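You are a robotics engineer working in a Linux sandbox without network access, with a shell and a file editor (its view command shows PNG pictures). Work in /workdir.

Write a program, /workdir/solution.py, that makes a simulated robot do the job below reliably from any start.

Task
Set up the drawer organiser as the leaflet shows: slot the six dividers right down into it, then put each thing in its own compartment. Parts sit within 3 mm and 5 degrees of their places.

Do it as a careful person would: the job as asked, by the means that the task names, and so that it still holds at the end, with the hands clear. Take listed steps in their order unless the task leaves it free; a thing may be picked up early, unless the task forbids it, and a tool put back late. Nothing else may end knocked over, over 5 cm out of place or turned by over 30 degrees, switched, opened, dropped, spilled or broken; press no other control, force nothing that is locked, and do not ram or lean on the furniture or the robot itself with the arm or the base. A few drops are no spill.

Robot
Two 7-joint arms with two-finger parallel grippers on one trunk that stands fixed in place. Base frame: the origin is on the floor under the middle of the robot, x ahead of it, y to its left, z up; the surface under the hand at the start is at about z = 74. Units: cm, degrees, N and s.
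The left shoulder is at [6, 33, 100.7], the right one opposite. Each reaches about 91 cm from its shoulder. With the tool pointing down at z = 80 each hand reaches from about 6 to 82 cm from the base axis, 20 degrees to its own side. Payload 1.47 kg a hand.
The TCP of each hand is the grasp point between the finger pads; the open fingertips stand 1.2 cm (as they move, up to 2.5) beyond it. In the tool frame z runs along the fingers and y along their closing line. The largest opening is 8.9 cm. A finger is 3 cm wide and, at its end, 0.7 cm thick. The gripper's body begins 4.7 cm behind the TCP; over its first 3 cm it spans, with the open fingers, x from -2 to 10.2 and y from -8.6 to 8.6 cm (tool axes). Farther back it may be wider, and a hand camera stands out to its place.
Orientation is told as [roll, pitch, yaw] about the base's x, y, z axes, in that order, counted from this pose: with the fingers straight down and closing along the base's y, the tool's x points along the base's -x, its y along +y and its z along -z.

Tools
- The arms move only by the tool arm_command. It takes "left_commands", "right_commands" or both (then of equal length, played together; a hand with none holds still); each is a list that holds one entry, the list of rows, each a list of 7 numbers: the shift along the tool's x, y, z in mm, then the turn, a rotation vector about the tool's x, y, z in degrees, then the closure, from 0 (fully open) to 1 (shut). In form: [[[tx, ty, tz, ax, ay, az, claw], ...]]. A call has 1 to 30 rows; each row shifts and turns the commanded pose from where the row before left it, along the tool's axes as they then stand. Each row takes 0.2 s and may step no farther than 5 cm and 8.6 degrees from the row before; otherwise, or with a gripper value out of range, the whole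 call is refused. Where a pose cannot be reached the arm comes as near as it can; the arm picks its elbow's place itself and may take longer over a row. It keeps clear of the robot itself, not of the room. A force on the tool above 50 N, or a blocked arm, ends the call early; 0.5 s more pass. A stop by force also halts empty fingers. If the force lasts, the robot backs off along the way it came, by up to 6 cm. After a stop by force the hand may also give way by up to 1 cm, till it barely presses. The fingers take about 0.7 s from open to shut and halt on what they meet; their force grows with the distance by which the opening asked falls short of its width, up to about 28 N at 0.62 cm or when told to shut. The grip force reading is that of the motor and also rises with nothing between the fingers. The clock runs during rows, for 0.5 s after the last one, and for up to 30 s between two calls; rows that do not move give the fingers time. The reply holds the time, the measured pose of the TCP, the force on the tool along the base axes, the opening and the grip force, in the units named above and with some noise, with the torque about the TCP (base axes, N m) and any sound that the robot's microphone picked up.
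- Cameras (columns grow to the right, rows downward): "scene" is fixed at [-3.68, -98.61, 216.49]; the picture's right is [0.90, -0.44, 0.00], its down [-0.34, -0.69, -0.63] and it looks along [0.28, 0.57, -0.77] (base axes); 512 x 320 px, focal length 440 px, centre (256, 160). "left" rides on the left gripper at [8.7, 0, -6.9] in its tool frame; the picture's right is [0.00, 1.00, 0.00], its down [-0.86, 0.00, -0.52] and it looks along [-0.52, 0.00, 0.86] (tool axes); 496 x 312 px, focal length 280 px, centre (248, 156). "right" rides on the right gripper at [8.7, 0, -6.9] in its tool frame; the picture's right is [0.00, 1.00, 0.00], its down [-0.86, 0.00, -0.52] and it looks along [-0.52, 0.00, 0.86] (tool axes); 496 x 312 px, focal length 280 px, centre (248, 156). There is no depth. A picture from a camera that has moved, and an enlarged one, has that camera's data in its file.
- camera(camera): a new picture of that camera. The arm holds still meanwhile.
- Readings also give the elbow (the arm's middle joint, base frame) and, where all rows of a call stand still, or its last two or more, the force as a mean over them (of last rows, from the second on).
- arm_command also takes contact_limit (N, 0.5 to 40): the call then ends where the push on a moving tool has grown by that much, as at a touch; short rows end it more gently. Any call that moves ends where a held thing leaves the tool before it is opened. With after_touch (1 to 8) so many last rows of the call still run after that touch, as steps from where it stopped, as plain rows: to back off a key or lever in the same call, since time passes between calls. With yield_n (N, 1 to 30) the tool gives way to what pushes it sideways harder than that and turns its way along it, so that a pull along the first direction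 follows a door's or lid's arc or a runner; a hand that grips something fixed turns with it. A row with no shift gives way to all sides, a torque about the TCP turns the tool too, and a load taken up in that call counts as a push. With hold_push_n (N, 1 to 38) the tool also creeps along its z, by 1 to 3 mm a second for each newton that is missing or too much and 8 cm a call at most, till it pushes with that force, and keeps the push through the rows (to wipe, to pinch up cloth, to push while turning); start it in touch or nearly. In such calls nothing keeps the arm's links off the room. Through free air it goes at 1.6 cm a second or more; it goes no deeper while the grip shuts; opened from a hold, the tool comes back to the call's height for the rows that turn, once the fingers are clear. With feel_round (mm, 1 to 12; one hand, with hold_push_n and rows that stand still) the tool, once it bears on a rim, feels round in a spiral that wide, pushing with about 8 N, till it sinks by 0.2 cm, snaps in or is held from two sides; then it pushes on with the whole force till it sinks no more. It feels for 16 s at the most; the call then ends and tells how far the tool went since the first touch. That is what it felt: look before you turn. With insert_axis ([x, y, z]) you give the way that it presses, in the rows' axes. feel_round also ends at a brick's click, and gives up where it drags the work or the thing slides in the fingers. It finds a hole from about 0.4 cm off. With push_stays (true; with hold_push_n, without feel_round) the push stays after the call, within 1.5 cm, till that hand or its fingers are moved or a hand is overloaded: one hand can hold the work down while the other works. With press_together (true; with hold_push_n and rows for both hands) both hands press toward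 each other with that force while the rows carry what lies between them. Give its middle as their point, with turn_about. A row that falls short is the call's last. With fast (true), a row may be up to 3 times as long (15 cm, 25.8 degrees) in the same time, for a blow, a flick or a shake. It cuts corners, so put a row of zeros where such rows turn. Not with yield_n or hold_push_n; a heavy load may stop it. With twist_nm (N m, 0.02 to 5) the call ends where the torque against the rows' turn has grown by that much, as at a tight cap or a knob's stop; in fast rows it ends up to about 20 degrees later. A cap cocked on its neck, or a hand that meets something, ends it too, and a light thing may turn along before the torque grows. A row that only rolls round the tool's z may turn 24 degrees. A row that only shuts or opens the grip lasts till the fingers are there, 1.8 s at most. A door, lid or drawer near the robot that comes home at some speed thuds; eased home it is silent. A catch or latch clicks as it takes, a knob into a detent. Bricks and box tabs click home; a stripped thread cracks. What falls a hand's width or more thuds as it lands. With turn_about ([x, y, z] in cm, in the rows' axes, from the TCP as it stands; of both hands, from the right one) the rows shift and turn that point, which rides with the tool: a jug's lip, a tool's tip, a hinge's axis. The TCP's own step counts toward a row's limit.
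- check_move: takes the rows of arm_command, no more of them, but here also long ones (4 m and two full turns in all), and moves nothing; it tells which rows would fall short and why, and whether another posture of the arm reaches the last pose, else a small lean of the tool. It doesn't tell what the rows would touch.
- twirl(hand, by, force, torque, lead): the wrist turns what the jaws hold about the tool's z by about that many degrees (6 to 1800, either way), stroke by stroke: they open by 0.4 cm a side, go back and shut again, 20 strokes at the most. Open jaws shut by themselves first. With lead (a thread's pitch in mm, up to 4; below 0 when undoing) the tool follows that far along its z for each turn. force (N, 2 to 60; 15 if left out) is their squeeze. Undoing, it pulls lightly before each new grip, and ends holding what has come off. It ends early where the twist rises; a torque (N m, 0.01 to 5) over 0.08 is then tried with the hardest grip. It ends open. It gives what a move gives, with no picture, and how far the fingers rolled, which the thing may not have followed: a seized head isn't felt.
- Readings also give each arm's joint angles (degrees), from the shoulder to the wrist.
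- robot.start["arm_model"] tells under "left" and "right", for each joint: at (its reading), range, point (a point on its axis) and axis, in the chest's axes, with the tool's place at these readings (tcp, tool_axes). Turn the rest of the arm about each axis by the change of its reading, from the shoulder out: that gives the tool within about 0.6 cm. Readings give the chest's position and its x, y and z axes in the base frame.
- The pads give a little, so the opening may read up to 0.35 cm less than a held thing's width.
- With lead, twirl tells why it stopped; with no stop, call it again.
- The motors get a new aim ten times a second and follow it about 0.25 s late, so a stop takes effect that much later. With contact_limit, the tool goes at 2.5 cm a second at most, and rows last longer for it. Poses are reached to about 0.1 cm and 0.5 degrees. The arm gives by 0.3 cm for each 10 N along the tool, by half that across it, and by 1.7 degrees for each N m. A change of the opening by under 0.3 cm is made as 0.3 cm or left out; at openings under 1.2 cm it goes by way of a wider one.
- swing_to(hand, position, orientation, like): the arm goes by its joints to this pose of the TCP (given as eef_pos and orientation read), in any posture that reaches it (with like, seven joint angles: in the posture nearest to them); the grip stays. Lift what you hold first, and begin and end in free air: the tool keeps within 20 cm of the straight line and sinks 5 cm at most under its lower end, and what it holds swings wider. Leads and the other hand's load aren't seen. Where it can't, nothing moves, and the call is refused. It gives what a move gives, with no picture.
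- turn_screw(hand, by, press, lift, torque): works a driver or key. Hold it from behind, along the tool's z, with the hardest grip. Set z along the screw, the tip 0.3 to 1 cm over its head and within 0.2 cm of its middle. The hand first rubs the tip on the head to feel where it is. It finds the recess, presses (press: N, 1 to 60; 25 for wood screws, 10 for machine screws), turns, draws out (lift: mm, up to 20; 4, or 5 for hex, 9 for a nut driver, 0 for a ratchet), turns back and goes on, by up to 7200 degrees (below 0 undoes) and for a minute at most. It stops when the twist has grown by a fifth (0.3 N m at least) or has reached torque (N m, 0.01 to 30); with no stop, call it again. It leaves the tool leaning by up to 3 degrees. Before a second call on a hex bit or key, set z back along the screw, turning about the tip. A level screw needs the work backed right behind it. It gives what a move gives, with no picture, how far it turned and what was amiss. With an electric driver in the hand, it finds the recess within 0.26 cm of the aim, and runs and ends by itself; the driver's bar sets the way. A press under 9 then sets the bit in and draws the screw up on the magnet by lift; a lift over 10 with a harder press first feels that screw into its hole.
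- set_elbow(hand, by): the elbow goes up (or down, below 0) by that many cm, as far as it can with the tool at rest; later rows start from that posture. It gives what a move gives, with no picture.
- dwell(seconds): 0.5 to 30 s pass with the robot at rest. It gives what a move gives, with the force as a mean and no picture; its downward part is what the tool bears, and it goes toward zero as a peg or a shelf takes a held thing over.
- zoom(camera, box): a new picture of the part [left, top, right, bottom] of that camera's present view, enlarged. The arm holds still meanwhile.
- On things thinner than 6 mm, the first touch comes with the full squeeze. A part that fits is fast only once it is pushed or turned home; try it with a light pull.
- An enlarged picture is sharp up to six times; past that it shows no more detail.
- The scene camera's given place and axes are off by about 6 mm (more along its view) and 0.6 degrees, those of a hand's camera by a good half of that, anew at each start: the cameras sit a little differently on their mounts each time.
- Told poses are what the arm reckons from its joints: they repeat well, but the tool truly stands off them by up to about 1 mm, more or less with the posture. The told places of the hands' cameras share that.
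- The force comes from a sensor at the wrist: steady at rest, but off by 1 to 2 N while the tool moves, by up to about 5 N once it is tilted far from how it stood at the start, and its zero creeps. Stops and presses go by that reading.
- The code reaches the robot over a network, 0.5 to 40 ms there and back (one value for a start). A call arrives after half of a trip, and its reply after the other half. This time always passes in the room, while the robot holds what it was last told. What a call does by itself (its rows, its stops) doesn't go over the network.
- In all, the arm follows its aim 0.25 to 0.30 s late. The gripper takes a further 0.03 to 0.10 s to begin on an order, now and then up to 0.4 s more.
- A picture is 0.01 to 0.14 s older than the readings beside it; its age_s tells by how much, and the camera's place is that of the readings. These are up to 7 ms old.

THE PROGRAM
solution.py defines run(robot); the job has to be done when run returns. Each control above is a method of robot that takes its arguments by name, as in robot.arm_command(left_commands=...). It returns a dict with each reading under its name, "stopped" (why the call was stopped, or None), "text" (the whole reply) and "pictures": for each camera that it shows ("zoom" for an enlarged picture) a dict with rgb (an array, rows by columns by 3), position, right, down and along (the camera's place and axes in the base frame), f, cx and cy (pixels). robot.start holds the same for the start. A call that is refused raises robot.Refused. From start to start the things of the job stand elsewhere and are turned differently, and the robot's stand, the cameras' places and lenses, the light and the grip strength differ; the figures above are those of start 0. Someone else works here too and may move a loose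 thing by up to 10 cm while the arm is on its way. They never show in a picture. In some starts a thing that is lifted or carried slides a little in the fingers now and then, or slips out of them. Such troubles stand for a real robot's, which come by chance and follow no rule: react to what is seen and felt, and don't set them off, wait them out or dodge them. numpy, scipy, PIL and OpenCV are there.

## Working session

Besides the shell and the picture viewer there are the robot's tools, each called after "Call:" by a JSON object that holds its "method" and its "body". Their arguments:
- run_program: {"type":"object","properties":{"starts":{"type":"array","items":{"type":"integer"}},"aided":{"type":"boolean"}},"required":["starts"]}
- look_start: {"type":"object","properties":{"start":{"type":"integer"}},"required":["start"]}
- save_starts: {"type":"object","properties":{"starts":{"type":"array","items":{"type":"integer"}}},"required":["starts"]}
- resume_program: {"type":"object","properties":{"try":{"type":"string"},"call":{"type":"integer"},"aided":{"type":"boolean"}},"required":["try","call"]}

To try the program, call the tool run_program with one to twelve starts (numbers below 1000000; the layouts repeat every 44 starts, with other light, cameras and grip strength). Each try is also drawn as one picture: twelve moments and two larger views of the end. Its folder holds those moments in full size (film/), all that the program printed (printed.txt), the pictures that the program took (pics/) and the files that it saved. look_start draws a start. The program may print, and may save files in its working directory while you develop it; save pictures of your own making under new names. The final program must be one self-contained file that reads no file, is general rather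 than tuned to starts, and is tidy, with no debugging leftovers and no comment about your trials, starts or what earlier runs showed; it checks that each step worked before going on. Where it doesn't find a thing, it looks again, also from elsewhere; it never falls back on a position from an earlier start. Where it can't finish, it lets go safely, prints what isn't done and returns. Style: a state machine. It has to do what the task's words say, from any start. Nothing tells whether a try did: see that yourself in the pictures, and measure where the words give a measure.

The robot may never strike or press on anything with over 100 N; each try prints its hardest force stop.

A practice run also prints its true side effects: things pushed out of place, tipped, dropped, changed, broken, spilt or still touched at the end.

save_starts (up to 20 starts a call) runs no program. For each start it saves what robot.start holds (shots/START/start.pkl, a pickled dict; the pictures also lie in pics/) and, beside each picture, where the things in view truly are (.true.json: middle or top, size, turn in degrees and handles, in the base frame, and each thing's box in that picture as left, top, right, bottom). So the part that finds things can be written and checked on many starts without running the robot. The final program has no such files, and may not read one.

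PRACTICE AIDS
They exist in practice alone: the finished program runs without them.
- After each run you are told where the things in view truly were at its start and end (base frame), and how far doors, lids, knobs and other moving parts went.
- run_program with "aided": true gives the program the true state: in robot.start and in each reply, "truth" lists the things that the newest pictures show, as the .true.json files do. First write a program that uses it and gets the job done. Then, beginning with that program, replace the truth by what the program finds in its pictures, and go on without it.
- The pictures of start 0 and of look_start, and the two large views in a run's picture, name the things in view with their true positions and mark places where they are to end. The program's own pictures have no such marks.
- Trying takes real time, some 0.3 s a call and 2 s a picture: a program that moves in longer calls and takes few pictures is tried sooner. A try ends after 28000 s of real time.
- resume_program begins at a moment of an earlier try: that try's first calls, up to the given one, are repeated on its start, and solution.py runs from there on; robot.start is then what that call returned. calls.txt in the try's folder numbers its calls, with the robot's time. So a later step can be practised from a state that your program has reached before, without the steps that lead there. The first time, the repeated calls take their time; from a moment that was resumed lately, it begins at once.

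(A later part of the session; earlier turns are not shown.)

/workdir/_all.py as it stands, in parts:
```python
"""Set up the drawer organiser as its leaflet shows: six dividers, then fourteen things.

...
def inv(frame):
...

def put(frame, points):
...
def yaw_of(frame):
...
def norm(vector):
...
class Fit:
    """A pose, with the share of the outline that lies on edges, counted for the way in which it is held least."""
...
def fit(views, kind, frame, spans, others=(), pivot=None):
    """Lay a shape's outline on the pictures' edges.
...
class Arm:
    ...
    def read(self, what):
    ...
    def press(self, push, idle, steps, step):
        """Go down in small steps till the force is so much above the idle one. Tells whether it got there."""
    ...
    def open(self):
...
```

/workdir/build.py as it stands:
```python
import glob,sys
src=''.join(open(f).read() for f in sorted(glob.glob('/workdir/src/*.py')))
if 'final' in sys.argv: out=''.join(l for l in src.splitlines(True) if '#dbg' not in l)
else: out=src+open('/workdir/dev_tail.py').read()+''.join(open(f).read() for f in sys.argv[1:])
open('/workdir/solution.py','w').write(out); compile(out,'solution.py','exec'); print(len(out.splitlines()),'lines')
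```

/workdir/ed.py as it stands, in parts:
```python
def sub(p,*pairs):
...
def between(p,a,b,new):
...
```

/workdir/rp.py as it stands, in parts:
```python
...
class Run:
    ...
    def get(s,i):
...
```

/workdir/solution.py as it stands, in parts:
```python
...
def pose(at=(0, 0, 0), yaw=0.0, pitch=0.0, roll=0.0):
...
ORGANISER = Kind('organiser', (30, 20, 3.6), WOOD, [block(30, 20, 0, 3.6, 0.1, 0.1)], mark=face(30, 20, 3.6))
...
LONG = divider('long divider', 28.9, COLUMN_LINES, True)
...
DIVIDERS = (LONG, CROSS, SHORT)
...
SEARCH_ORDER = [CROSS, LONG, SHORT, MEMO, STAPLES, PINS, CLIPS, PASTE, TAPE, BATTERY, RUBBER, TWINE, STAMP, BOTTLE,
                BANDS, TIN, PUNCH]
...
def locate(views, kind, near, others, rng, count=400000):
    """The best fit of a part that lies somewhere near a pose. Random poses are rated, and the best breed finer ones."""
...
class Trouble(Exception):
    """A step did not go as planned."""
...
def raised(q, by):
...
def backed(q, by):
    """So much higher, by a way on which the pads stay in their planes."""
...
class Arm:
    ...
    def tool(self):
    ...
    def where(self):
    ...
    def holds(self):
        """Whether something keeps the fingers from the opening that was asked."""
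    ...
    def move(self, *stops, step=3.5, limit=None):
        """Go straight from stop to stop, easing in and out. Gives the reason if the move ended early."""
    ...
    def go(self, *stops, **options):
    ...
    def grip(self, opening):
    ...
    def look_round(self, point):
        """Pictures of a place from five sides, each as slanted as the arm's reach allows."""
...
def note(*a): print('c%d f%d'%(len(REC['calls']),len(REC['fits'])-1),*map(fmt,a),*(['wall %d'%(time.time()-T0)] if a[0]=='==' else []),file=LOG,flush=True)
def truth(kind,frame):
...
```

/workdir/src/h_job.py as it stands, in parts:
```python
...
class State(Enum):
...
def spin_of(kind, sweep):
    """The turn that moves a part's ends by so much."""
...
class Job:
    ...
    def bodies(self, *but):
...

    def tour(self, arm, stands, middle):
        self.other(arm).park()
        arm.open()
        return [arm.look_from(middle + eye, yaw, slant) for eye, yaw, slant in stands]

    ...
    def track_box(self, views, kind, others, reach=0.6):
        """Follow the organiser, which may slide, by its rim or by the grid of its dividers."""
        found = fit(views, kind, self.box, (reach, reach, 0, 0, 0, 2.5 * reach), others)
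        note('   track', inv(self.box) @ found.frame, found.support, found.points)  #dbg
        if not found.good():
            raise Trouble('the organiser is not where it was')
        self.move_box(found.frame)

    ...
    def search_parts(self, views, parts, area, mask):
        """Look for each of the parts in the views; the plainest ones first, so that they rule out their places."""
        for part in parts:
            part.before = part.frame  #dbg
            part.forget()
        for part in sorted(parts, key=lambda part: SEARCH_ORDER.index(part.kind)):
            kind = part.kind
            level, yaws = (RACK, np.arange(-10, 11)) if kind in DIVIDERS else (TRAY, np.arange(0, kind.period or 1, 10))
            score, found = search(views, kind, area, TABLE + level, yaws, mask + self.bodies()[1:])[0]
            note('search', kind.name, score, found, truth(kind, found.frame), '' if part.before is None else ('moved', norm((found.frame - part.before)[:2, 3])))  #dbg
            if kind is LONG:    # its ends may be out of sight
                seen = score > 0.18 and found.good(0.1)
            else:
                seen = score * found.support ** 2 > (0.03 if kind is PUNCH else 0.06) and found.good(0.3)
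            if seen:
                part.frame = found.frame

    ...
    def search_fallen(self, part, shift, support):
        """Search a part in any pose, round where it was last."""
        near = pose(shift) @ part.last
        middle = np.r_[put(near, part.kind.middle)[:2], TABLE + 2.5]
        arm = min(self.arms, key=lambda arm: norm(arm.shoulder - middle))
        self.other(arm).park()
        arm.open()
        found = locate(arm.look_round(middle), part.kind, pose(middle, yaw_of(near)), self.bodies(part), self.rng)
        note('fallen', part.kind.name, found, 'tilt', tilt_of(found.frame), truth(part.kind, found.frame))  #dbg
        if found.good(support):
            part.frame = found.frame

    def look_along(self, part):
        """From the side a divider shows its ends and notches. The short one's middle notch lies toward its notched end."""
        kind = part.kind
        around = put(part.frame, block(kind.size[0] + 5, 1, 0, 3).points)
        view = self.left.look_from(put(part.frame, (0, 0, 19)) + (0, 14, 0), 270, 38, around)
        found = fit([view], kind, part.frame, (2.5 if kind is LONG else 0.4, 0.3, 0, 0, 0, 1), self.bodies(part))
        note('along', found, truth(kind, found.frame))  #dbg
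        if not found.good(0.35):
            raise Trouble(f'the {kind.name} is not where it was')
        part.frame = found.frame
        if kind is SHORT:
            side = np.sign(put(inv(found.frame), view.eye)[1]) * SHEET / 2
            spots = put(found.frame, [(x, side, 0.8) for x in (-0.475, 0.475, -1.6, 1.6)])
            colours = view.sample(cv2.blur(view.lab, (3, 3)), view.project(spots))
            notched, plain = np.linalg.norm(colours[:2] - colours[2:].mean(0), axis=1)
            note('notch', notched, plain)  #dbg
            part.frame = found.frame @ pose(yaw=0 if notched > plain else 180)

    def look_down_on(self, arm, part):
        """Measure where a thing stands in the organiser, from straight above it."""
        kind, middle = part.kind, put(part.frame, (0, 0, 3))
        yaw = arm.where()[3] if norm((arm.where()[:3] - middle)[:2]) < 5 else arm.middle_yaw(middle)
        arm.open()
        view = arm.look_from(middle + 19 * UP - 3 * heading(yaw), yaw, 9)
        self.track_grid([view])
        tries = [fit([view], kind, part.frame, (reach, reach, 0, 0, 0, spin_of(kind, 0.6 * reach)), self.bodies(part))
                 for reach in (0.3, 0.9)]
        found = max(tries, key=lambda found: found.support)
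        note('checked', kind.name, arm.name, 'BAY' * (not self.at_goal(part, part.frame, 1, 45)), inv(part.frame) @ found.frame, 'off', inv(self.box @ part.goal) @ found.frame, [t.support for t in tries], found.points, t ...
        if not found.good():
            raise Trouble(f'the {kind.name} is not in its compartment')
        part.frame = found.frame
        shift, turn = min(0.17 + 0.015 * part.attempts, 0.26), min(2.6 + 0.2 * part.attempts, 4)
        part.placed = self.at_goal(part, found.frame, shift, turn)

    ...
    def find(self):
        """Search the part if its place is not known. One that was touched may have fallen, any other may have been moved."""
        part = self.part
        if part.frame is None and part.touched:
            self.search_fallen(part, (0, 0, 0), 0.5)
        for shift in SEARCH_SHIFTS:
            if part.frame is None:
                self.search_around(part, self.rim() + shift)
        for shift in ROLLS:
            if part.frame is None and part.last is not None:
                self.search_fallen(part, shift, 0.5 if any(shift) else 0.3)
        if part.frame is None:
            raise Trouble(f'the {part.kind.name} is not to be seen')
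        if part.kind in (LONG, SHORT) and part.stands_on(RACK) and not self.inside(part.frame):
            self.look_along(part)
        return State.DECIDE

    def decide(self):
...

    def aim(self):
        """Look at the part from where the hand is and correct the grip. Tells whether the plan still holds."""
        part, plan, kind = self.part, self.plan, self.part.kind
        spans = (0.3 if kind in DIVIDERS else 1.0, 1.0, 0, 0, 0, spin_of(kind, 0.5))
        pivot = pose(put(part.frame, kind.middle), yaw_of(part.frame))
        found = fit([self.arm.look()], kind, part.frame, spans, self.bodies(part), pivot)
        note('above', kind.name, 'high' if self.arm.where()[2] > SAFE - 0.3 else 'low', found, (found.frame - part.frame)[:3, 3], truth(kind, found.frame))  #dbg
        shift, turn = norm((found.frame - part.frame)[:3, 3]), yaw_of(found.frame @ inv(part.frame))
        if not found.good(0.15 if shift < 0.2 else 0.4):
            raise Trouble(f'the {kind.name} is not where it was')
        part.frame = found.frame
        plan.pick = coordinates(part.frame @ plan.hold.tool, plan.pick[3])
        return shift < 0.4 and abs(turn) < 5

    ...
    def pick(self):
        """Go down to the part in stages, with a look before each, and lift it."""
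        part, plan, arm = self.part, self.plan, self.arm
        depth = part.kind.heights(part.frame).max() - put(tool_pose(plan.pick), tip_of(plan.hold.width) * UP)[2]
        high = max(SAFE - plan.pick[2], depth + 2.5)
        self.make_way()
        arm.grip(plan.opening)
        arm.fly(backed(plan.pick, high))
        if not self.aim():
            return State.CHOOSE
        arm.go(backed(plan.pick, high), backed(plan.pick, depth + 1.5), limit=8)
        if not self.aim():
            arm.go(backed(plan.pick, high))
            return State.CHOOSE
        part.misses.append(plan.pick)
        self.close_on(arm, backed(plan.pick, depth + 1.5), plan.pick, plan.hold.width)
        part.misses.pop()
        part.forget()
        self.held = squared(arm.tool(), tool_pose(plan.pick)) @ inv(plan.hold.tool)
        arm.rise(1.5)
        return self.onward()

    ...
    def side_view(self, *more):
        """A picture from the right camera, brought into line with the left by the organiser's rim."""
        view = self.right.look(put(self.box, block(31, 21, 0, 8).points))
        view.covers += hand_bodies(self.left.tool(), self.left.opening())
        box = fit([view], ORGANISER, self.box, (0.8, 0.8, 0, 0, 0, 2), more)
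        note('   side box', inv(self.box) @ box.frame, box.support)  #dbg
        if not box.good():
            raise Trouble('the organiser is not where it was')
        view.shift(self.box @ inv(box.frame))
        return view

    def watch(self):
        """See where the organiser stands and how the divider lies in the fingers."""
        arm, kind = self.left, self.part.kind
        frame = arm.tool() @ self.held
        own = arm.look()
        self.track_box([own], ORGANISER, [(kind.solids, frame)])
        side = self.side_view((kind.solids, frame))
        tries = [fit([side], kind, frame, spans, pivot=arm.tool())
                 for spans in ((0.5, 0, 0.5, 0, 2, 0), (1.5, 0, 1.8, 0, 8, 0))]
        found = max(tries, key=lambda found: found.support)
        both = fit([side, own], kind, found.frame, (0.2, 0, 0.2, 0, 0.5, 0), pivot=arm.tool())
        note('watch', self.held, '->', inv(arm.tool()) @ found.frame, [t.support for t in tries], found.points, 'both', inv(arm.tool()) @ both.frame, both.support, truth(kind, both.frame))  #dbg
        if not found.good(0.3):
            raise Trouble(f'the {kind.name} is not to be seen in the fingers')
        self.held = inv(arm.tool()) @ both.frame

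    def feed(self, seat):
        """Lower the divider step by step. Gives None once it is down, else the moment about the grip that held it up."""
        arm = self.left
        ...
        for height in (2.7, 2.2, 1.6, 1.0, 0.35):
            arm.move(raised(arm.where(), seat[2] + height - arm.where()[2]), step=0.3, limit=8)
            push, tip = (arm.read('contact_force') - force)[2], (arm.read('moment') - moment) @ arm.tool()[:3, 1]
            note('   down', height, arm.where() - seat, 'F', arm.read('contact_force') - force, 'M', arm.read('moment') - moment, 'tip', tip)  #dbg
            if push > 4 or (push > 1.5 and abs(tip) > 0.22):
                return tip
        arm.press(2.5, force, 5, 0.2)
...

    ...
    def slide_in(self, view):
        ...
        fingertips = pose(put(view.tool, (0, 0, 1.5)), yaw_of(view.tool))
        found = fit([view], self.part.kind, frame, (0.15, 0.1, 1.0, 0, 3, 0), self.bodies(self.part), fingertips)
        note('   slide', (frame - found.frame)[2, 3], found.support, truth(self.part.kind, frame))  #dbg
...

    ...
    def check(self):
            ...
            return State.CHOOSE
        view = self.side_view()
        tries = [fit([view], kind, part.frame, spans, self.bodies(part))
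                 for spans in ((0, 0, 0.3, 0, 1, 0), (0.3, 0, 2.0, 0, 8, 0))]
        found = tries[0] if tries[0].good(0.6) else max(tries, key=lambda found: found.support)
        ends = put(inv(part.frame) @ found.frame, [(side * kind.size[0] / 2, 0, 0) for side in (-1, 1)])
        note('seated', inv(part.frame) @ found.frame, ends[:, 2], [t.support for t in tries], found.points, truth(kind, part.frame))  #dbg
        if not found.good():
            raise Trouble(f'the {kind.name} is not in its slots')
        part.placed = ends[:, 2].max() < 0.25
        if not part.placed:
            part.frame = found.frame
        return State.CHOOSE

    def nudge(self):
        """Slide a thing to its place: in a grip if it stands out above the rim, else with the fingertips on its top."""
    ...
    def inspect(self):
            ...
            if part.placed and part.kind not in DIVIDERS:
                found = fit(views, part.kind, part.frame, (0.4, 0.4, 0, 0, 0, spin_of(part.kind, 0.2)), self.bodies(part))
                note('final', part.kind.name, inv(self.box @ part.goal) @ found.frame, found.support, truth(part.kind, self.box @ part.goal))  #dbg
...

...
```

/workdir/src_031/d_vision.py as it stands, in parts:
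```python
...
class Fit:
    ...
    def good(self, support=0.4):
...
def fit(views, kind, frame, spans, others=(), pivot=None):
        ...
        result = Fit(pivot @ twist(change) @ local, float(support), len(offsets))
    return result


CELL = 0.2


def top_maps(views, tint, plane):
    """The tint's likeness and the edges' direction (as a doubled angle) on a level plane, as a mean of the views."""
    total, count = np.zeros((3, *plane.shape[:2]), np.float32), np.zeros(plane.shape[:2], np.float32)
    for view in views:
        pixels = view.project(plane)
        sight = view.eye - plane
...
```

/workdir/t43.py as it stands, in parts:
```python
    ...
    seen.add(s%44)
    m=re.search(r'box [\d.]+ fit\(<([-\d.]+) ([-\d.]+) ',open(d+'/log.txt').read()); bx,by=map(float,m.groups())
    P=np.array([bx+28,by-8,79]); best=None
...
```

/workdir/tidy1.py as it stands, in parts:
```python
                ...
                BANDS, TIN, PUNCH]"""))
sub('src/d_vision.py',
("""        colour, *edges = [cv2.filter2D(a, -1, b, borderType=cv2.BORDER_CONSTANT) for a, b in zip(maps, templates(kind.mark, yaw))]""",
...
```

```bash
cd /workdir && cat > t45.py <<'EOF'
from rp import *
import re,os
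def err(v,kind,frame):
    c=put(frame,(0,0,kind.size[2]/2)); name={'organiser':'drawer organiser','grid':'drawer organiser'}.get(kind.name,kind.name)
    ts=[t for t in v.truth if t['name']==name]
    if not ts: return None
    t=min(ts,key=lambda t:norm(c-t['centre'])); return np.array(t['centre'])-c
for d in sorted(glob.glob('runs/'+sys.argv[1])):
    name=os.path.basename(d); r=Run(name); log=open(d+'/log.txt').read(); tags={}
    for m in re.finditer(r'^c\d+ f(\d+) +(track|side box|above|along|slide|final)\b',log,re.M): tags.setdefault(int(m.group(1)),m.group(2))
    n=0
    for i,tag in tags.items():
        rec=r.R['fits'][i]
        if rec[0]!='fit' or rec[-1]>0.66: continue
        g=r.get(i); n+=1
        tries=[fit(g['views'],g['kind'],g['frame'],s*np.array(g['spans']),g['others'],g['pivot']) for s in (1,.55,.2)]
        b=max(tries,key=lambda f:f.support); a=tries[0]
        mid=g['kind'].middle
        if norm(put(a.frame,mid)-put(b.frame,mid))>.07 or abs(yaw_of(inv(a.frame)@b.frame))>1:
            ea,eb=err(g['views'][0],g['kind'],a.frame),err(g['views'][0],g['kind'],b.frame)
            print(name,i,tag,g['kind'].name,[round(t.support,2) for t in tries],ea,eb,'' if ea is None else 'BETTER' if norm(eb)<norm(ea)-.03 else 'WORSE' if norm(eb)>norm(ea)+.03 else 'same',flush=True)
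EOF
(OMP_NUM_THREADS=1 python t45.py '032_*' > /tmp/a.txt 2>&1 &  OMP_NUM_THREADS=1 python t45.py '031_*' > /tmp/b.txt 2>&1; wait); cat /tmp/a.txt /tmp/b.txt | cut -c5-170
```

```text
start143 205 slide block rubber [0.65, 0.7, 0.26] [ 0.13 -0.06  0.09] [0.12 0.09 0.07] same
start145 245 slide address stamp [0.63, 0.64, 0.64] [-0.02  0.06 -0.11] [ 0.02  0.05 -0.04] BETTER
start154 157 slide stamp tin [0.52, 0.51, 0.56] None None 
start154 232 slide correction fluid bottle [0.39, 0.63, 0.62] [-0.07 -0.01 -0.3 ] [0.06 0.04 0.1 ] BETTER
start160 240 slide address stamp [0.57, 0.58, 0.58] [0.01 0.02 0.  ] [ 0.06 -0.02  0.07] WORSE
start160 257 slide staple box [0.65, 0.8, 0.65] [ 0.09 -0.03  0.13] [ 0.03 -0.02  0.15] same
start185 245 slide correction fluid bottle [0.42, 0.78, 0.42] [ 0.02 -0.01 -0.08] [ 0.06 -0.02  0.08] same
start198 112 side box organiser [0.47, 0.47, 0.63] [-0.1  -0.08  0.  ] [ 0.04 -0.07  0.  ] BETTER
start198 116 side box organiser [0.54, 0.55, 0.67] [-0.05 -0.04  0.  ] [ 0.07 -0.03  0.  ] same
start198 122 side box organiser [0.43, 0.43, 0.58] [-0.07 -0.06  0.  ] [ 0.1  -0.05  0.  ] same
start198 243 slide address stamp [0.45, 0.52, 0.53] [ 0.03 -0.   -0.03] [ 0.1   0.   -0.07] WORSE
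start198 284 slide hole punch [0.61, 0.75, 0.76] [-0.05  0.1  -0.01] [-0.04  0.09  0.07] same
start199 240 slide battery carton [0.52, 0.63, 0.72] [-0.01  0.15  0.03] [-0.03  0.06 -0.06] BETTER
start225 240 slide address stamp [0.08, 0.27, 0.37] [-0.29  0.02 -0.05] [-0.08  0.03 -0.04] BETTER
start225 279 above hole punch [0.51, 0.5, 0.51] [-0.04 -0.06 -0.  ] [-0.04  0.06 -0.  ] same
start236 126 side box organiser [0.18, 0.75, 0.76] [ 0.08 -0.35  0.  ] [ 0.07 -0.14  0.  ] BETTER
start250 190 slide twine spool [0.57, 0.57, 0.63] None None 
start157 206 slide rubber band tub [0.47, 0.53, 0.47] None None 
start196 195 slide twine spool [0.62, 0.62, 0.63] None None 
start196 235 slide address stamp [0.61, 0.62, 0.62] [0.11 0.1  0.28] [0.09 0.07 0.19] BETTER
start223 158 slide stamp tin [0.65, 0.75, 0.65] None None 
start223 182 slide twine spool [0.65, 0.68, 0.67] None None 
start223 222 slide address stamp [0.17, 0.47, 0.45] [-0.19 -0.05 -0.01] [ 0.06 -0.04  0.02] BETTER
start223 239 slide address stamp [0.16, 0.21, 0.43] [0.01 0.02 0.48] [ 0.04  0.03 -0.03] BETTER
start223 318 slide address stamp [0.17, 0.71, 0.71] [-0.25 -0.03 -0.06] [ 0.05 -0.01 -0.1 ] BETTER
start238 159 above stamp tin [0.48, 0.48, 0.64] None None 
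start245 77 along long divider [0.37, 0.35, 0.59] [0.06 0.04 0.  ] [-0.09  0.03  0.  ] same
start265 246 slide correction fluid bottle [0.32, 0.71, 0.31] [ 0.01 -0.04 -0.18] [ 0.12 -0.06  0.09] same
```

```bash
cd /workdir && cat > t46.py <<'EOF'
from rp import *
import re,os
ends=[];press=[]
for d in sorted(glob.glob('runs/018_*')+glob.glob('runs/025_*')+glob.glob('runs/03[12]_*')):
    log=open(d+'/log.txt').read()
    for m in re.finditer(r'seated <.*?> \[([-\d.]+) ([-\d.]+)\] \[([\d.]+) ([\d.]+)\]',log):
        ends.append((max(float(m[1]),float(m[2])),float(m[3]),os.path.basename(d)))
    for m in re.finditer(r'down 0.35 \[\S+ \S+ (\S+).*\n((?:.*press.*\n|.*STOPPED.*\n)+)',log):
        zs=re.findall(r'press \[\S+ \S+ (\S+) .*F \[\S+ \S+ (\S+)\]',m[2]); press.append((float(zs[-1][0]),float(zs[-1][1]),len(zs),os.path.basename(d)))
ends.sort(); print(len(ends),np.percentile([e[0] for e in ends],[1,10,50,90,99])); print(ends[-12:]); print(sorted(e[1] for e in ends)[:10])
press.sort(); print(len(press),press[:4],press[-6:]); print(sorted(p[1] for p in press)[:5], np.bincount([p[2] for p in press]))
for d in sorted(glob.glob('runs/025_*')+glob.glob('runs/03[12]_*')):
    name=os.path.basename(d); log=open(d+'/log.txt').read(); r=None
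    for m in re.finditer(r'^c\d+ f(\d+) above (.*?) (high|low) .* s([\d.]+) n.*\n(.*)',log,re.M):
        if float(m[4])<.42 or 'TROUBLE' in m[5]:
            r=r or Run(name); g=r.get(int(m[1]))
            tries=[fit(g['views'],g['kind'],g['frame'],s*np.array(g['spans']),g['others'],g['pivot']) for s in (1,.55,.2)]
            print(name,m[1],m[2],m[3],[round(t.support,2) for t in tries],[round(norm((t.frame-g['frame'])[:3,3]),2) for t in tries],'TROUBLE' in m[5])
EOF
OMP_NUM_THREADS=1 python t46.py
```

```text
287 [-0.08 -0.03  0.02  0.08  0.21]
[(0.13, 0.78, '018_start25'), (0.14, 0.66, '032_start236'), (0.14, 0.67, '032_start250'), (0.14, 0.68, '032_start250'), (0.14, 0.8, '031_start137'), (0.17, 0.77, '031_start157'), (0.18, 0.66, '032_start250'), (0.19, 0.69, '018_start25'), (0.21, 0.7, '018_start25'), (0.21, 0.75, '032_start236'), (0.21, 0.76, '032_start236'), (0.27, 0.75, '032_start236')]
[0.61, 0.64, 0.66, 0.66, 0.66, 0.66, 0.66, 0.67, 0.67, 0.67]
289 [(77.85, 4.7, 3, '018_start20'), (77.86, 5.2, 3, '025_start118'), (77.86, 5.8, 3, '018_start29'), (77.86, 6.8, 3, '031_start238')] [(78.22, 5.1, 3, '032_start198'), (78.25, 3.1, 1, '018_start24'), (78.67, 4.8, 3, '018_start31'), (78.91, 5.4, 3, '025_start88'), (79.18, 2.7, 3, '032_start199'), (81.01, 5.2, 1, '032_start236')]
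[2.6, 2.6, 2.6, 2.6, 2.6] [  0   2  49 232   6]
025_start116 399 battery carton high [0.41, 0.41, 0.41] [0.75, 0.38, 0.38] False
031_start265 191 rubber band tub high [0.08, 0.08, 0.08] [1.38, 0.65, 0.17] True
031_start265 251 staple box high [0.4, 0.4, 0.4] [0.09, 0.09, 0.09] False
032_start236 88 long divider high [0.16, 0.17, 0.19] [0.02, 0.02, 0.02] False
032_start236 181 cross divider high [0.11, 0.09, 0.09] [0.1, 0.08, 0.07] True
032_start236 189 cross divider high [0.03, 0.03, 0.02] [0.09, 0.09, 0.08] True
032_start236 197 cross divider high [0.03, 0.03, 0.03] [0.1, 0.1, 0.1] True
032_start236 203 cross divider high [0.01, 0.01, 0.01] [0.02, 0.01, 0.01] True
032_start236 209 cross divider high [0.13, 0.11, 0.1] [0.05, 0.04, 0.03] True
032_start236 217 cross divider high [0.05, 0.05, 0.05] [0.09, 0.09, 0.08] True
```

```bash
cd /workdir && grep -h -B2 -A3 "TROUBLE.*not where" runs/032_start143/log.txt runs/032_start145/log.txt runs/032_start225/log.txt runs/031_start137/log.txt runs/031_start158/log.txt | cut -c1-220; sed -n 292,303p src/h_job.py
```

```text
c512 f250 above paper clip tub high fit(<44.23 -45.20 74.40|0.0 0.0 0.00> s0.75 n211) [-0.04 0.01 0.00] TRUE-[0.07 -0.00 0.00] yaw 0 tilt 0
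c514 f251 above paper clip tub low fit(<44.66 -45.03 74.40|0.0 0.0 0.00> s0.14 n260) [0.43 0.17 0.00] TRUE-[9.14 1.13 0.00] yaw 0 tilt 0
c514 f251 TROUBLE the paper clip tub is not where it was
c514 f251 == RECOVER paper clip tub 923.10 wall 804
c517 f251 right at [31.93 -45.87 103.95 -90.20 -0.20 0.30] err [-0.07 0.13 -0.05 -0.20 -0.20 0.30] [-4 -39 -16 137 -10 80 -104] elbow [-8 -33 126]
c518 f251 left swung [0.01 -0.07 0.01 -0.20 0.06 -0.30] [25 5 24 118 -24 46 64]
--
c364 f197 above rubber band tub high fit(<58.06 -9.11 74.40|0.0 0.0 0.00> s0.61 n208) [0.06 0.01 0.00] 
c366 f198 above rubber band tub low fit(<57.29 -8.37 74.40|0.0 0.0 0.00> s0.12 n239) [-0.77 0.75 0.00] 
c366 f198 TROUBLE the rubber band tub is not where it was
c366 f198 == RECOVER rubber band tub 687.70 wall 668
c371 f198 left swung [-0.03 0.08 -0.04 -0.10 -0.04 -0.10] [31 -5 -6 132 -15 35 36]
c372 f198 left at [51.54 13.77 92.15 179.90 20.00 -0.10] err [0.05 -0.10 0.04 -0.10 -0.14 -0.10] [31 -2 -6 134 -16 31 37] elbow [9 31 130]
--
c282 f170 above drawing pin box high fit(<67.94 26.33 74.40|0.0 0.0 3.99> s0.83 n407) [-0.05 -0.03 0.00] 
c284 f171 above drawing pin box low fit(<68.19 27.07 74.40|0.0 0.0 3.82> s0.24 n498) [0.25 0.73 0.00] 
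c284 f171 TROUBLE the drawing pin box is not where it was
c284 f171 == RECOVER drawing pin box 523.90 wall 513
c289 f171 left swung [-0.08 -0.00 0.00 0.00 0.36 -0.10] [35 -18 -4 144 -19 37 45]
c290 f171 left at [43.73 13.12 92.10 180.10 19.70 0.10] err [0.07 -0.02 -0.01 0.10 -0.44 0.10] [35 -14 -4 146 -20 33 46] elbow [4 34 130]
--
c525 f250 above paper clip tub high fit(<44.26 -30.16 74.40|0.0 0.0 0.00> s0.57 n215) [-0.06 -0.02 0.00] TRUE-[0.04 -0.04 0.00] yaw 0 tilt 0
c527 f251 above paper clip tub low fit(<44.77 -29.48 74.40|0.0 0.0 0.00> s0.12 n273) [0.51 0.69 0.00] TRUE-[-1.57 5.08 0.00] yaw 0 tilt 0
c527 f251 TROUBLE the paper clip tub is not where it was
c527 f251 == RECOVER paper clip tub 940.10 wall 760
c531 f251 right swung [0.04 -0.02 0.00 -0.10 0.10 0.20] [-24 -37 -1 137 0 79 -115]
c532 f251 left swung [-0.02 -0.05 0.00 0.10 0.06 0.20] [35 -18 -3 144 -18 38 44]
--
c539 f253 above memo cube high fit(<42.15 -31.64 74.40|0.0 0.0 11.56> s0.97 n255) [-0.05 0.04 0.00] TRUE-[0.05 0.04 0.00] yaw -1 tilt 0
c541 f254 above memo cube low fit(<42.72 -30.63 74.40|0.0 0.0 13.45> s0.08 n290) [0.57 1.01 0.00] TRUE-[-5.82 6.13 0.00] yaw -0 tilt 0
c541 f254 TROUBLE the memo cube is not where it was
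c541 f254 == RECOVER memo cube 972.90 wall 786
c544 f254 right at [32.02 -45.89 104.14 -90.10 -0.10 0.00] err [0.02 0.11 0.14 -0.10 -0.10 0.00] [7 -42 -24 137 -16 82 -98] elbow [-9 -37 125]
c545 f254 left swung [-0.01 -0.06 -0.01 -0.10 0.06 -0.20] [46 -14 8 139 -20 45 67]
        pivot = pose(put(part.frame, kind.middle), yaw_of(part.frame))
        found = fit([self.arm.look()], kind, part.frame, spans, self.bodies(part), pivot)
        note('above', kind.name, 'high' if self.arm.where()[2] > SAFE - 0.3 else 'low', found, (found.frame - part.frame)[:3, 3], truth(kind, found.frame))  #dbg
        shift, turn = norm((found.frame - part.frame)[:3, 3]), yaw_of(found.frame @ inv(part.frame))
        if not found.good(0.15 if shift < 0.2 else 0.4):
            raise Trouble(f'the {kind.name} is not where it was')
        part.frame = found.frame
        plan.pick = coordinates(part.frame @ plan.hold.tool, plan.pick[3])
        return shift < 0.4 and abs(turn) < 5

    def make_way(self):
        """The idle hand keeps out of the way; where a divider is to be slotted, its camera watches from the side."""
```

```bash
cd /workdir && cat > t46.py <<'EOF'
from rp import *
import re,os
for d in sorted(glob.glob('runs/018_*')+glob.glob('runs/025_*')+glob.glob('runs/03[12]_*')):
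    name=os.path.basename(d); log=open(d+'/log.txt').read(); r=None
    for m in re.finditer(r'^c\d+ f(\d+) above (.*?) (high|low) .* s([\d.]+) n.*(?=\n(.*))',log,re.M):
        if float(m[4])<.45 or 'TROUBLE' in m[5]:
            r=r or Run(name); g=r.get(int(m[1]))
            tries=[fit(g['views'],g['kind'],g['frame'],s*np.array(g['spans']),g['others'],g['pivot']) for s in (1,.55,.2)]
            print(name,m[1],m[2],m[3],[round(t.support,2) for t in tries],[round(norm((t.frame-g['frame'])[:3,3]),2) for t in tries],'TROUBLE' in m[5])
EOF
OMP_NUM_THREADS=1 python t46.py
```

```text
018_start21 19 long divider low [0.44, 0.44, 0.43] [0.03, 0.03, 0.03] False
018_start21 30 long divider low [0.36, 0.36, 0.38] [0.01, 0.01, 0.01] False
018_start23 86 short divider low [0.26, 0.27, 0.27] [0.08, 0.06, 0.04] False
018_start25 19 long divider low [0.43, 0.43, 0.43] [0.02, 0.02, 0.02] False
018_start27 130 rubber band tub low [0.39, 0.39, 0.39] [0.05, 0.05, 0.05] False
018_start28 30 long divider low [0.37, 0.37, 0.35] [0.0, 0.0, 0.0] False
018_start28 100 stamp tin low [0.4, 0.4, 0.4] [0.05, 0.05, 0.05] False
018_start28 204 paper clip tub low [0.44, 0.44, 0.44] [0.02, 0.02, 0.02] False
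018_start28 212 memo cube low [0.09, 0.09, 0.11] [0.51, 0.51, 0.11] True
018_start29 95 stamp tin low [0.29, 0.34, 0.32] [0.71, 0.5, 0.26] True
018_start29 203 paper clip tub low [0.44, 0.44, 0.44] [0.07, 0.07, 0.07] False
018_start30 95 stamp tin low [0.27, 0.26, 0.18] [1.0, 0.87, 0.29] True
018_start31 197 paper clip tub low [0.13, 0.13, 0.11] [0.63, 0.62, 0.12] True
025_start101 90 long divider low [0.41, 0.43, 0.42] [0.01, 0.01, 0.01] False
025_start101 235 address stamp low [0.36, 0.36, 0.5] [0.16, 0.16, 0.03] False
025_start106 90 long divider low [0.43, 0.43, 0.41] [0.03, 0.03, 0.03] False
025_start112 136 short divider low [0.41, 0.42, 0.43] [0.05, 0.05, 0.04] False
025_start114 251 paper clip tub low [0.43, 0.43, 0.43] [0.01, 0.01, 0.01] False
025_start116 330 battery carton high [0.36, 0.42, 0.42] [0.72, 0.11, 0.11] False
025_start116 331 battery carton low [0.36, 0.34, 0.38] [0.15, 0.16, 0.15] False
025_start116 364 battery carton high [0.42, 0.4, 0.4] [0.74, 0.37, 0.37] False
025_start116 365 battery carton high [0.43, 0.43, 0.43] [0.11, 0.11, 0.11] False
025_start116 366 battery carton low [0.38, 0.26, 0.14] [0.74, 0.25, 0.06] True
025_start116 399 battery carton high [0.41, 0.41, 0.41] [0.75, 0.38, 0.38] False
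025_start116 400 battery carton high [0.42, 0.42, 0.42] [0.13, 0.13, 0.13] False
025_start116 401 battery carton low [0.38, 0.22, 0.2] [0.75, 0.34, 0.03] True
025_start97 90 long divider low [0.42, 0.42, 0.45] [0.04, 0.04, 0.04] False
031_start137 251 paper clip tub low [0.12, 0.11, 0.11] [0.85, 0.72, 0.12] True
031_start142 90 long divider low [0.26, 0.26, 0.27] [0.02, 0.02, 0.02] False
031_start157 259 paper clip tub low [0.4, 0.4, 0.4] [0.02, 0.02, 0.02] False
031_start158 254 memo cube low [0.08, 0.04, 0.03] [1.16, 0.54, 0.16] True
031_start223 277 paper clip tub low [0.44, 0.44, 0.44] [0.04, 0.04, 0.04] False
031_start230 243 paper clip tub low [0.44, 0.44, 0.44] [0.03, 0.03, 0.03] False
031_start238 90 long divider low [0.41, 0.41, 0.41] [0.01, 0.01, 0.01] False
031_start238 251 paper clip tub low [0.44, 0.44, 0.44] [0.03, 0.03, 0.03] False
031_start245 90 long divider low [0.2, 0.2, 0.2] [0.03, 0.03, 0.03] False
031_start245 160 stamp tin low [0.42, 0.47, 0.5] [0.06, 0.06, 0.06] False
031_start245 256 paper clip tub low [0.4, 0.4, 0.4] [0.01, 0.01, 0.01] False
031_start265 89 long divider high [0.42, 0.43, 0.42] [0.05, 0.05, 0.04] False
031_start265 191 rubber band tub high [0.08, 0.08, 0.08] [1.38, 0.65, 0.17] True
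031_start265 251 staple box high [0.4, 0.4, 0.4] [0.09, 0.09, 0.09] False
032_start143 79 long divider low [0.27, 0.27, 0.28] [0.08, 0.08, 0.07] False
032_start143 160 stamp tin low [0.43, 0.45, 0.41] [0.05, 0.05, 0.05] False
032_start143 251 paper clip tub low [0.14, 0.14, 0.13] [0.46, 0.46, 0.25] True
032_start145 198 rubber band tub low [0.12, 0.09, 0.06] [1.08, 0.47, 0.19] True
032_start154 190 rubber band tub low [0.43, 0.43, 0.43] [0.06, 0.06, 0.06] False
032_start154 246 paper clip tub low [0.42, 0.42, 0.42] [0.02, 0.02, 0.02] False
032_start160 262 paper clip tub low [0.43, 0.43, 0.43] [0.08, 0.08, 0.08] False
032_start190 175 drawing pin box high [0.42, 0.41, 0.42] [0.18, 0.23, 0.22] False
032_start198 89 long divider high [0.44, 0.43, 0.4] [0.08, 0.08, 0.07] False
032_start198 90 long divider low [0.44, 0.44, 0.46] [0.03, 0.03, 0.03] False
032_start198 131 short divider low [0.39, 0.39, 0.39] [0.01, 0.01, 0.01] False
032_start225 79 long divider low [0.31, 0.31, 0.29] [0.02, 0.02, 0.01] False
032_start225 90 long divider low [0.42, 0.42, 0.43] [0.02, 0.02, 0.02] False
032_start225 171 drawing pin box low [0.24, 0.21, 0.13] [0.78, 0.62, 0.34] True
032_start236 79 long divider low [0.4, 0.4, 0.4] [0.01, 0.01, 0.01] False
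032_start236 88 long divider high [0.16, 0.17, 0.19] [0.02, 0.02, 0.02] False
032_start236 181 cross divider high [0.11, 0.09, 0.09] [0.1, 0.08, 0.07] True
032_start236 189 cross divider high [0.03, 0.03, 0.02] [0.09, 0.09, 0.08] True
032_start236 197 cross divider high [0.03, 0.03, 0.03] [0.1, 0.1, 0.1] True
032_start236 203 cross divider high [0.01, 0.01, 0.01] [0.02, 0.01, 0.01] True
032_start236 209 cross divider high [0.13, 0.11, 0.1] [0.05, 0.04, 0.03] True
032_start236 217 cross divider high [0.05, 0.05, 0.05] [0.09, 0.09, 0.08] True
032_start250 160 stamp tin low [0.43, 0.44, 0.43] [0.03, 0.03, 0.03] False
032_start250 251 paper clip tub low [0.38, 0.39, 0.38] [0.08, 0.08, 0.08] False
```

```bash
cd /workdir && cat margins.py; python margins.py 025 031 032 2>&1 | cut -c1-250
```

```text
import sys,re,glob,collections,numpy as np
D=collections.defaultdict(list)
for run in sys.argv[1:]:
  for f in glob.glob(f'/workdir/runs/{run}_start*/log.txt'):
    part=''
    for l in open(f):
        w=l.split()
        if len(w)<3: continue
        if w[2]=='==': part=' '.join(w[4:-3]); continue
        tag=w[2]; where=f.split('/')[-2]+':'+w[1]
        m=None
        if tag=='above': s=float(re.search(r' s([\d.]+) n',l)[1]); key=('above '+('low' if ' low ' in l else 'high'),part)
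        elif tag=='along': s=float(re.search(r' s([\d.]+) n',l)[1]); key=('along',part)
        elif tag=='track': s=float(w[-2]); key=('track','')
        elif tag=='side': s=float(w[-1]); key=('side box','')
        elif tag=='slide': s=float(w[4]); key=('slide',part)
        elif tag=='checked': s=max(map(float,re.search(r'> \[([\d. ]+)\] \d+',l)[1].split())); key=('checked',re.search(r'checked (.*) (left|right)',l)[1])
        elif tag=='watch': s=max(map(float,re.search(r'> \[([\d. ]+)\] \d+',l)[1].split())); key=('watch',part)
        elif tag=='seated': s=max(map(float,re.search(r'\] \[([\d. ]+)\] \d+',l)[1].split())); key=('seated',part)
        elif tag=='final': m=re.search(r'final (.*) <.*> ([\d.]+)',l); s=float(m[2]); key=('final',m[1])
        elif tag=='search': m=re.search(r'search (.*) ([\d.]+) fit.* s([\d.]+) n',l); s=float(m[3]); key=('search',m[1]); D[('searchscore',m[1])].append((float(m[2]),where))
        else: continue
        D[key].append((s,where))
lim={'above high':.55,'above low':.45,'along':.5,'track':.55,'side box':.55,'slide':.4,'checked':.55,'watch':.45,'seated':.55,'final':.55,'search':.5,'searchscore':.35}
for k in sorted(D):
    v=sorted(D[k])
    if v[0][0]<lim[k[0]]: print(k,len(v),'med %.2f'%v[len(v)//2][0],' '.join('%.2f@%s'%x for x in v[:4]))
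('above high', 'address stamp') 43 med 0.75 0.49@031_start196:f231 0.52@025_start101:f234 0.59@032_start198:f240 0.63@031_start142:f223
('above high', 'battery carton') 41 med 0.92 0.41@025_start116:f399 0.42@025_start116:f330 0.42@025_start116:f364 0.42@025_start116:f400
('above high', 'cross divider') 116 med 0.72 0.01@032_start236:f203 0.03@032_start236:f189 0.03@032_start236:f197 0.05@032_start236:f217
('above high', 'drawing pin box') 36 med 0.81 0.42@032_start190:f175 0.56@031_start158:f173 0.71@031_start245:f183 0.73@025_start112:f178
('above high', 'hole punch') 35 med 0.57 0.48@032_start198:f280 0.50@032_start199:f285 0.51@031_start196:f271 0.51@031_start223:f295
('above high', 'long divider') 74 med 0.71 0.16@032_start236:f88 0.42@031_start265:f89 0.44@032_start198:f89 0.46@025_start101:f78
('above high', 'paper clip tub') 38 med 0.62 0.47@031_start245:f255 0.49@031_start230:f242 0.50@025_start114:f250 0.50@031_start157:f258
('above high', 'rubber band tub') 37 med 0.65 0.08@031_start265:f191 0.56@031_start157:f202 0.58@031_start230:f186 0.59@025_start101:f202
('above high', 'short divider') 36 med 0.79 0.49@025_start101:f135 0.52@025_start112:f135 0.56@032_start198:f130 0.59@032_start160:f130
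('above high', 'stamp tin') 35 med 0.66 0.48@031_start238:f159 0.51@031_start158:f154 0.52@032_start145:f154 0.53@031_start137:f159
('above high', 'staple box') 35 med 0.74 0.40@031_start265:f251 0.55@032_start190:f239 0.60@025_start114:f242 0.61@025_start112:f242
('above low', 'address stamp') 43 med 0.74 0.36@025_start101:f235 0.48@032_start198:f241 0.55@031_start116:f235 0.56@032_start154:f222
('above low', 'battery carton') 38 med 0.88 0.36@025_start116:f331 0.38@025_start116:f366 0.38@025_start116:f401 0.53@032_start160:f222
('above low', 'drawing pin box') 36 med 0.86 0.24@032_start225:f171 0.75@031_start137:f179 0.77@031_start157:f187 0.77@031_start226:f174
('above low', 'long divider') 74 med 0.63 0.20@031_start245:f90 0.26@031_start142:f90 0.27@032_start143:f79 0.31@032_start225:f79
('above low', 'memo cube') 36 med 0.97 0.08@031_start158:f254 0.61@032_start198:f273 0.75@032_start250:f262 0.88@032_start143:f265
('above low', 'paper clip tub') 38 med 0.51 0.12@031_start137:f251 0.14@032_start143:f251 0.38@032_start250:f251 0.40@031_start157:f259
('above low', 'rubber band tub') 36 med 0.60 0.12@032_start145:f198 0.43@032_start154:f190 0.45@031_start142:f192 0.46@032_start185:f203
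('above low', 'short divider') 36 med 0.69 0.39@032_start198:f131 0.41@025_start112:f136 0.46@032_start160:f131 0.47@025_start97:f131
('above low', 'stamp tin') 35 med 0.60 0.42@031_start245:f160 0.43@032_start143:f160 0.43@032_start250:f160 0.45@031_start116:f160
('along', 'long divider') 73 med 0.68 0.37@031_start245:f77 0.52@031_start158:f77 0.54@032_start198:f77 0.56@031_start157:f77
('checked', 'block rubber') 34 med 0.72 0.51@025_start112:f209 0.52@031_start223:f201 0.55@025_start118:f201 0.56@031_start137:f209
('final', 'hole punch') 34 med 0.64 0.44@031_start196:f293 0.46@032_start225:f304 0.50@031_start230:f280 0.57@031_start265:f300
('search', 'address stamp') 53 med 0.80 0.27@025_start116:f236 0.68@032_start250:f154 0.69@032_start225:f149 0.71@032_start198:f171
('search', 'battery carton') 67 med 0.86 0.28@025_start116:f454 0.31@025_start116:f384 0.31@025_start116:f470 0.32@025_start116:f151
('search', 'block rubber') 70 med 0.95 0.39@025_start116:f291 0.40@025_start116:f250 0.40@025_start116:f270 0.43@025_start116:f471
('search', 'cross divider') 127 med 0.71 0.37@032_start236:f191 0.39@032_start236:f183 0.39@032_start236:f205 0.40@032_start236:f199
('search', 'long divider') 72 med 0.58 0.47@032_start190:f74 0.48@031_start157:f74 0.49@025_start112:f75 0.49@032_start190:f75
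('search', 'memo cube') 77 med 0.85 0.23@025_start116:f292 0.28@025_start116:f230 0.35@025_start116:f464 0.37@025_start116:f480
('search', 'short divider') 53 med 0.67 0.22@032_start236:f180 0.23@032_start236:f208 0.24@032_start236:f202 0.25@032_start236:f188
('searchscore', 'address stamp') 53 med 0.42 0.23@025_start116:f247 0.23@025_start116:f267 0.23@025_start116:f298 0.24@025_start116:f154
('searchscore', 'battery carton') 67 med 0.54 0.05@025_start116:f255 0.05@025_start116:f286 0.05@025_start116:f323 0.05@025_start116:f358
('searchscore', 'block rubber') 70 med 0.47 0.06@025_start116:f266 0.06@025_start116:f270 0.07@025_start116:f225 0.08@025_start116:f235
('searchscore', 'correction fluid bottle') 53 med 0.43 0.30@032_start160:f150 0.31@031_start137:f155 0.31@031_start238:f155 0.34@025_start108:f150
('searchscore', 'cross divider') 127 med 0.62 0.28@032_start236:f175 0.28@032_start236:f191 0.28@032_start236:f205 0.29@032_start236:f143
('searchscore', 'drawing pin box') 36 med 0.48 0.33@025_start118:f142 0.38@031_start158:f142 0.41@031_start230:f142 0.42@031_start226:f142
('searchscore', 'hole punch') 67 med 0.29 0.20@025_start116:f456 0.20@025_start116:f472 0.20@032_start190:f158 0.21@025_start116:f238
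('searchscore', 'long divider') 72 med 0.47 0.31@025_start108:f74 0.31@025_start108:f75 0.35@031_start230:f75 0.36@031_start226:f75
('searchscore', 'memo cube') 77 med 0.28 0.02@025_start116:f261 0.02@025_start116:f453 0.02@025_start116:f469 0.03@025_start116:f230
('searchscore', 'short divider') 53 med 0.64 0.18@032_start236:f196 0.19@032_start236:f188 0.19@032_start236:f216 0.23@032_start236:f180
('searchscore', 'staple box') 53 med 0.43 0.31@032_start199:f157 0.33@025_start112:f146 0.33@031_start137:f146 0.34@032_start160:f141
('searchscore', 'washi tape roll') 35 med 0.39 0.30@032_start190:f150 0.36@031_start230:f145 0.36@032_start225:f145 0.36@032_start250:f150
('side box', '') 457 med 0.87 0.18@032_start236:f126 0.40@032_start198:f137 0.43@032_start198:f122 0.43@032_start198:f159
('slide', 'address stamp') 86 med 0.66 0.08@032_start225:f240 0.16@031_start223:f239 0.17@031_start223:f222 0.17@031_start223:f318
('slide', 'correction fluid bottle') 70 med 0.69 0.26@025_start97:f245 0.27@025_start92:f268 0.32@031_start265:f246 0.39@032_start154:f232
('slide', 'rubber band tub') 70 med 0.54 0.39@025_start64:f213 0.39@032_start250:f198 0.41@031_start265:f207 0.42@025_start88:f189
('watch', 'long divider') 88 med 0.68 0.41@032_start198:f95 0.43@032_start225:f84 0.45@025_start110:f95 0.49@025_start110:f100
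```

```bash
cd /workdir && python - <<'EOF'
from ed import *
sub('src/d_vision.py', ('''    return result


CELL = 0.2
''','''    return result


def follow(views, kind, frame, spans, others=(), pivot=None):
    """The best of a wide, a middling and a narrow fit, since any one of them may settle on the wrong edges."""
    tries = [fit(views, kind, frame, share * np.array(spans), others, pivot) for share in (1, 0.55, 0.2)]
    return max(tries, key=lambda found: found.support)


CELL = 0.2
'''))
sub('src/h_job.py',
("found = fit(views, kind, self.box, (reach, reach, 0, 0, 0, 2.5 * reach), others)","found = follow(views, kind, self.box, (reach, reach, 0, 0, 0, 2.5 * reach), others)"),
('''        """Look for each of the parts in the views; the plainest ones first, so that they rule out their places."""''',
 '''        """Look for each of the parts in the views; the untouched and plain ones first, so that they rule out their places."""'''),
("key=lambda part: SEARCH_ORDER.index(part.kind)):","key=lambda part: (part.touched, SEARCH_ORDER.index(part.kind))):"),
('''        """Search a part in any pose, round where it was last."""''','''        """Search a part in any pose, round where it was last. A divider may simply be in its slots."""'''),
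('''        found = locate(arm.look_round(middle), part.kind, pose(middle, yaw_of(near)), self.bodies(part), self.rng)
''','''        views = arm.look_round(middle)
        if part.kind in DIVIDERS:
            found = follow(views, part.kind, self.box @ part.goal, (0, 0.3, 0.4, 0, 1.2, 0), self.bodies(part))
            note('in slots', part.kind.name, found, truth(part.kind, found.frame))  #dbg
            if found.good(0.55):
                self.judge_seat(part, found.frame)
                return
        found = locate(views, part.kind, pose(middle, yaw_of(near)), self.bodies(part), self.rng)
'''),
("found = fit([view], kind, part.frame, (2.5 if kind is LONG else 0.4, 0.3, 0, 0, 0, 1), self.bodies(part))",
 "found = follow([view], kind, part.frame, (2.5 if kind is LONG else 0.4, 0.3, 0, 0, 0, 1), self.bodies(part))"),
('''        tries = [fit([view], kind, part.frame, (reach, reach, 0, 0, 0, spin_of(kind, 0.6 * reach)), self.bodies(part))
                 for reach in (0.3, 0.9)]
        found = max(tries, key=lambda found: found.support)
''','''        found = follow([view], kind, part.frame, (0.9, 0.9, 0, 0, 0, spin_of(kind, 0.55)), self.bodies(part))
'''),
("inv(self.box @ part.goal) @ found.frame, [t.support for t in tries], found.points, truth(kind, found.frame))  #dbg\n        if not found.good():\n            raise Trouble(f'the {kind.name} is not in its compartment')",
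 "inv(self.box @ part.goal) @ found.frame, [found.support], found.points, truth(kind, found.frame))  #dbg\n        if not found.good():\n            raise Trouble(f'the {kind.name} is not in its compartment')"),
('''    def tour(self, arm, stands, middle):''','''    def judge_seat(self, part, frame):
        """A divider that was seen in its slots is placed if both its ends are down."""
        seat = self.box @ part.goal
        ends = put(inv(seat) @ frame, [(side * part.kind.size[0] / 2, 0, 0) for side in (-1, 1)])
        note('   ends', ends[:, 2])  #dbg
        part.placed = ends[:, 2].max() < min(0.22 + 0.04 * part.attempts, 0.38)
        part.frame = seat if part.placed else frame

    def tour(self, arm, stands, middle):'''),
('''            self.look_along(part)
        return State.DECIDE
''','''            self.look_along(part)
        return State.CHOOSE if part.placed else State.DECIDE
'''),
('''    def aim(self):
        """Look at the part from where the hand is and correct the grip. Tells whether the plan still holds."""
        part, plan, kind = self.part, self.plan, self.part.kind
        spans = (0.3 if kind in DIVIDERS else 1.0, 1.0, 0, 0, 0, spin_of(kind, 0.5))
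''','''    def aim(self, from_afar):
        """Look at the part and correct the grip. Tells whether the plan still holds. A divider's ends show only from afar."""
        part, plan, kind = self.part, self.plan, self.part.kind
        spans = (0.3 * from_afar if kind in DIVIDERS else 1.0, 1.0, 0, 0, 0, spin_of(kind, 0.5))
'''),
('''        if not self.aim():
            return State.CHOOSE
        arm.go(backed(plan.pick, high), backed(plan.pick, depth + 1.5), limit=8)
        if not self.aim():
''','''        if not self.aim(from_afar=True):
            return State.CHOOSE
        arm.go(backed(plan.pick, high), backed(plan.pick, depth + 1.5), limit=8)
        if not self.aim(from_afar=False):
'''),
("box = fit([view], ORGANISER, self.box, (0.8, 0.8, 0, 0, 0, 2), more)","box = follow([view], ORGANISER, self.box, (0.8, 0.8, 0, 0, 0, 2), more)"),
("        if not box.good():\n","        if not box.good(0.3):\n"),
('''        tries = [fit([side], kind, frame, spans, pivot=arm.tool())
                 for spans in ((0.5, 0, 0.5, 0, 2, 0), (1.5, 0, 1.8, 0, 8, 0))]
        found = max(tries, key=lambda found: found.support)
''','''        found = follow([side], kind, frame, (1.5, 0, 1.8, 0, 8, 0), pivot=arm.tool())
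'''),
("inv(arm.tool()) @ found.frame, [t.support for t in tries], found.points, 'both'","inv(arm.tool()) @ found.frame, [found.support], found.points, 'both'"),
("            arm.move(raised(arm.where(), seat[2] + height - arm.where()[2]), step=0.3, limit=8)\n","            stopped = arm.move(raised(arm.where(), seat[2] + height - arm.where()[2]), step=0.3, limit=8)\n"),
("            if push > 4 or (push > 1.5 and abs(tip) > 0.22):","            if stopped or push > 4 or (push > 1.5 and abs(tip) > 0.22):"),
("found = fit([view], self.part.kind, frame, (0.15, 0.1, 1.0, 0, 3, 0), self.bodies(self.part), fingertips)","found = follow([view], self.part.kind, frame, (0.15, 0.1, 1.0, 0, 3, 0), self.bodies(self.part), fingertips)"),
("found = fit(views, part.kind, part.frame, (0.4, 0.4, 0, 0, 0, spin_of(part.kind, 0.2)), self.bodies(part))","found = follow(views, part.kind, part.frame, (0.4, 0.4, 0, 0, 0, spin_of(part.kind, 0.2)), self.bodies(part))"),
)
between('src/h_job.py','''        view = self.side_view()
''','''    def nudge(self):''','''        view = self.side_view()
        found = fit([view], kind, part.frame, (0, 0, 0.3, 0, 1, 0), self.bodies(part))
        if not found.good(0.6):
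            found = follow([view], kind, part.frame, (0.3, 0, 2.0, 0, 8, 0), self.bodies(part))
        note('seated', inv(part.frame) @ found.frame, '[0 0]', [found.support], found.points, truth(kind, part.frame))  #dbg
        if not found.good():
            raise Trouble(f'the {kind.name} is not in its slots')
        self.judge_seat(part, found.frame)
        return State.CHOOSE

''')
EOF
python build.py final && awk 'length>128{print FILENAME": "FNR": "length}' solution.py; python build.py; diff src_031/h_job.py src/h_job.py | grep -c '^[<>]'; cat tail_drop.py cfg_div.py
```

```text
1775 lines
1871 lines
105

# forced drops (practice only)
MAXCALLS=2200; MAXWALL=3600
_carry=Job.carry
def carry(self,target):
    part,arm=self.part,self.arm
    if not hasattr(self,'drng'):
        self.drng=np.random.default_rng(int(abs(self.box[0,3])*1e6)%2**31); self.ndrop=0
    if not hasattr(part,'dropped') and self.plan.then is None:
        part.dropped=False
        if (part.kind in DIVIDERS)==(DROP['kinds']=='div') and self.drng.random()<DROP['p'] and self.ndrop<DROP['max']:
            part.dropped=True; self.ndrop+=1; k=int(self.drng.integers(*DROP['rows'])); call=arm.link.call
            def dropping(control,**a):
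                del arm.link.call
                key=f'{arm.name}_commands'; rows=a[key][0]; kk=min(k,len(rows)-4)
                rows=[r[:6]+[r[6] if i<kk-1 else max(0,r[6]-1.7/OPEN)] for i,r in enumerate(rows[:kk+2])]+[[0]*6+[max(0,arm.claw-1.7/OPEN)]]
                call(control,**{key:[rows]}); r=dict(call(control,**{key:[[[0]*6+[arm.claw]]*4]})); r['stopped']=f'forced drop in row {kk}'
                note('DROPPED',part.kind.name,'row',k)
                return r
            arm.link.call=dropping
    return _carry(self,target)
Job.carry=carry
if DROP['kinds']=='div':
    _find=Job.find
    def find(self):
        if self.part.kind not in DIVIDERS: raise SystemError('enough')
        return _find(self)
    Job.find=find
DROP=dict(kinds='div',p=.5,rows=(6,13),max=2)
```

```bash
cd /workdir && cat > tail_alarm.py <<'EOF'

# false alarms at random (practice only)
MAXCALLS=2200; MAXWALL=3600
_good=Fit.good; _arng=[None]
def good(self,support=0.4):
    ok=_good(self,support)
    caller=sys._getframe(1).f_code.co_name
    if _arng[0] is None: _arng[0]=np.random.default_rng(int(abs(self.frame[0,3])*1e6)%2**31)
    p={'check':.2,'side_view':.08,'search_box':0,'survey':0,'search_parts':.02,'inspect':.03,'aim':.02}.get(caller,.04)
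    if ok and _arng[0].random()<p:
        note('FALSE ALARM in',caller); return False
    return ok
Fit.good=good
EOF
python build.py tail_alarm.py
```

```text
1884 lines
```

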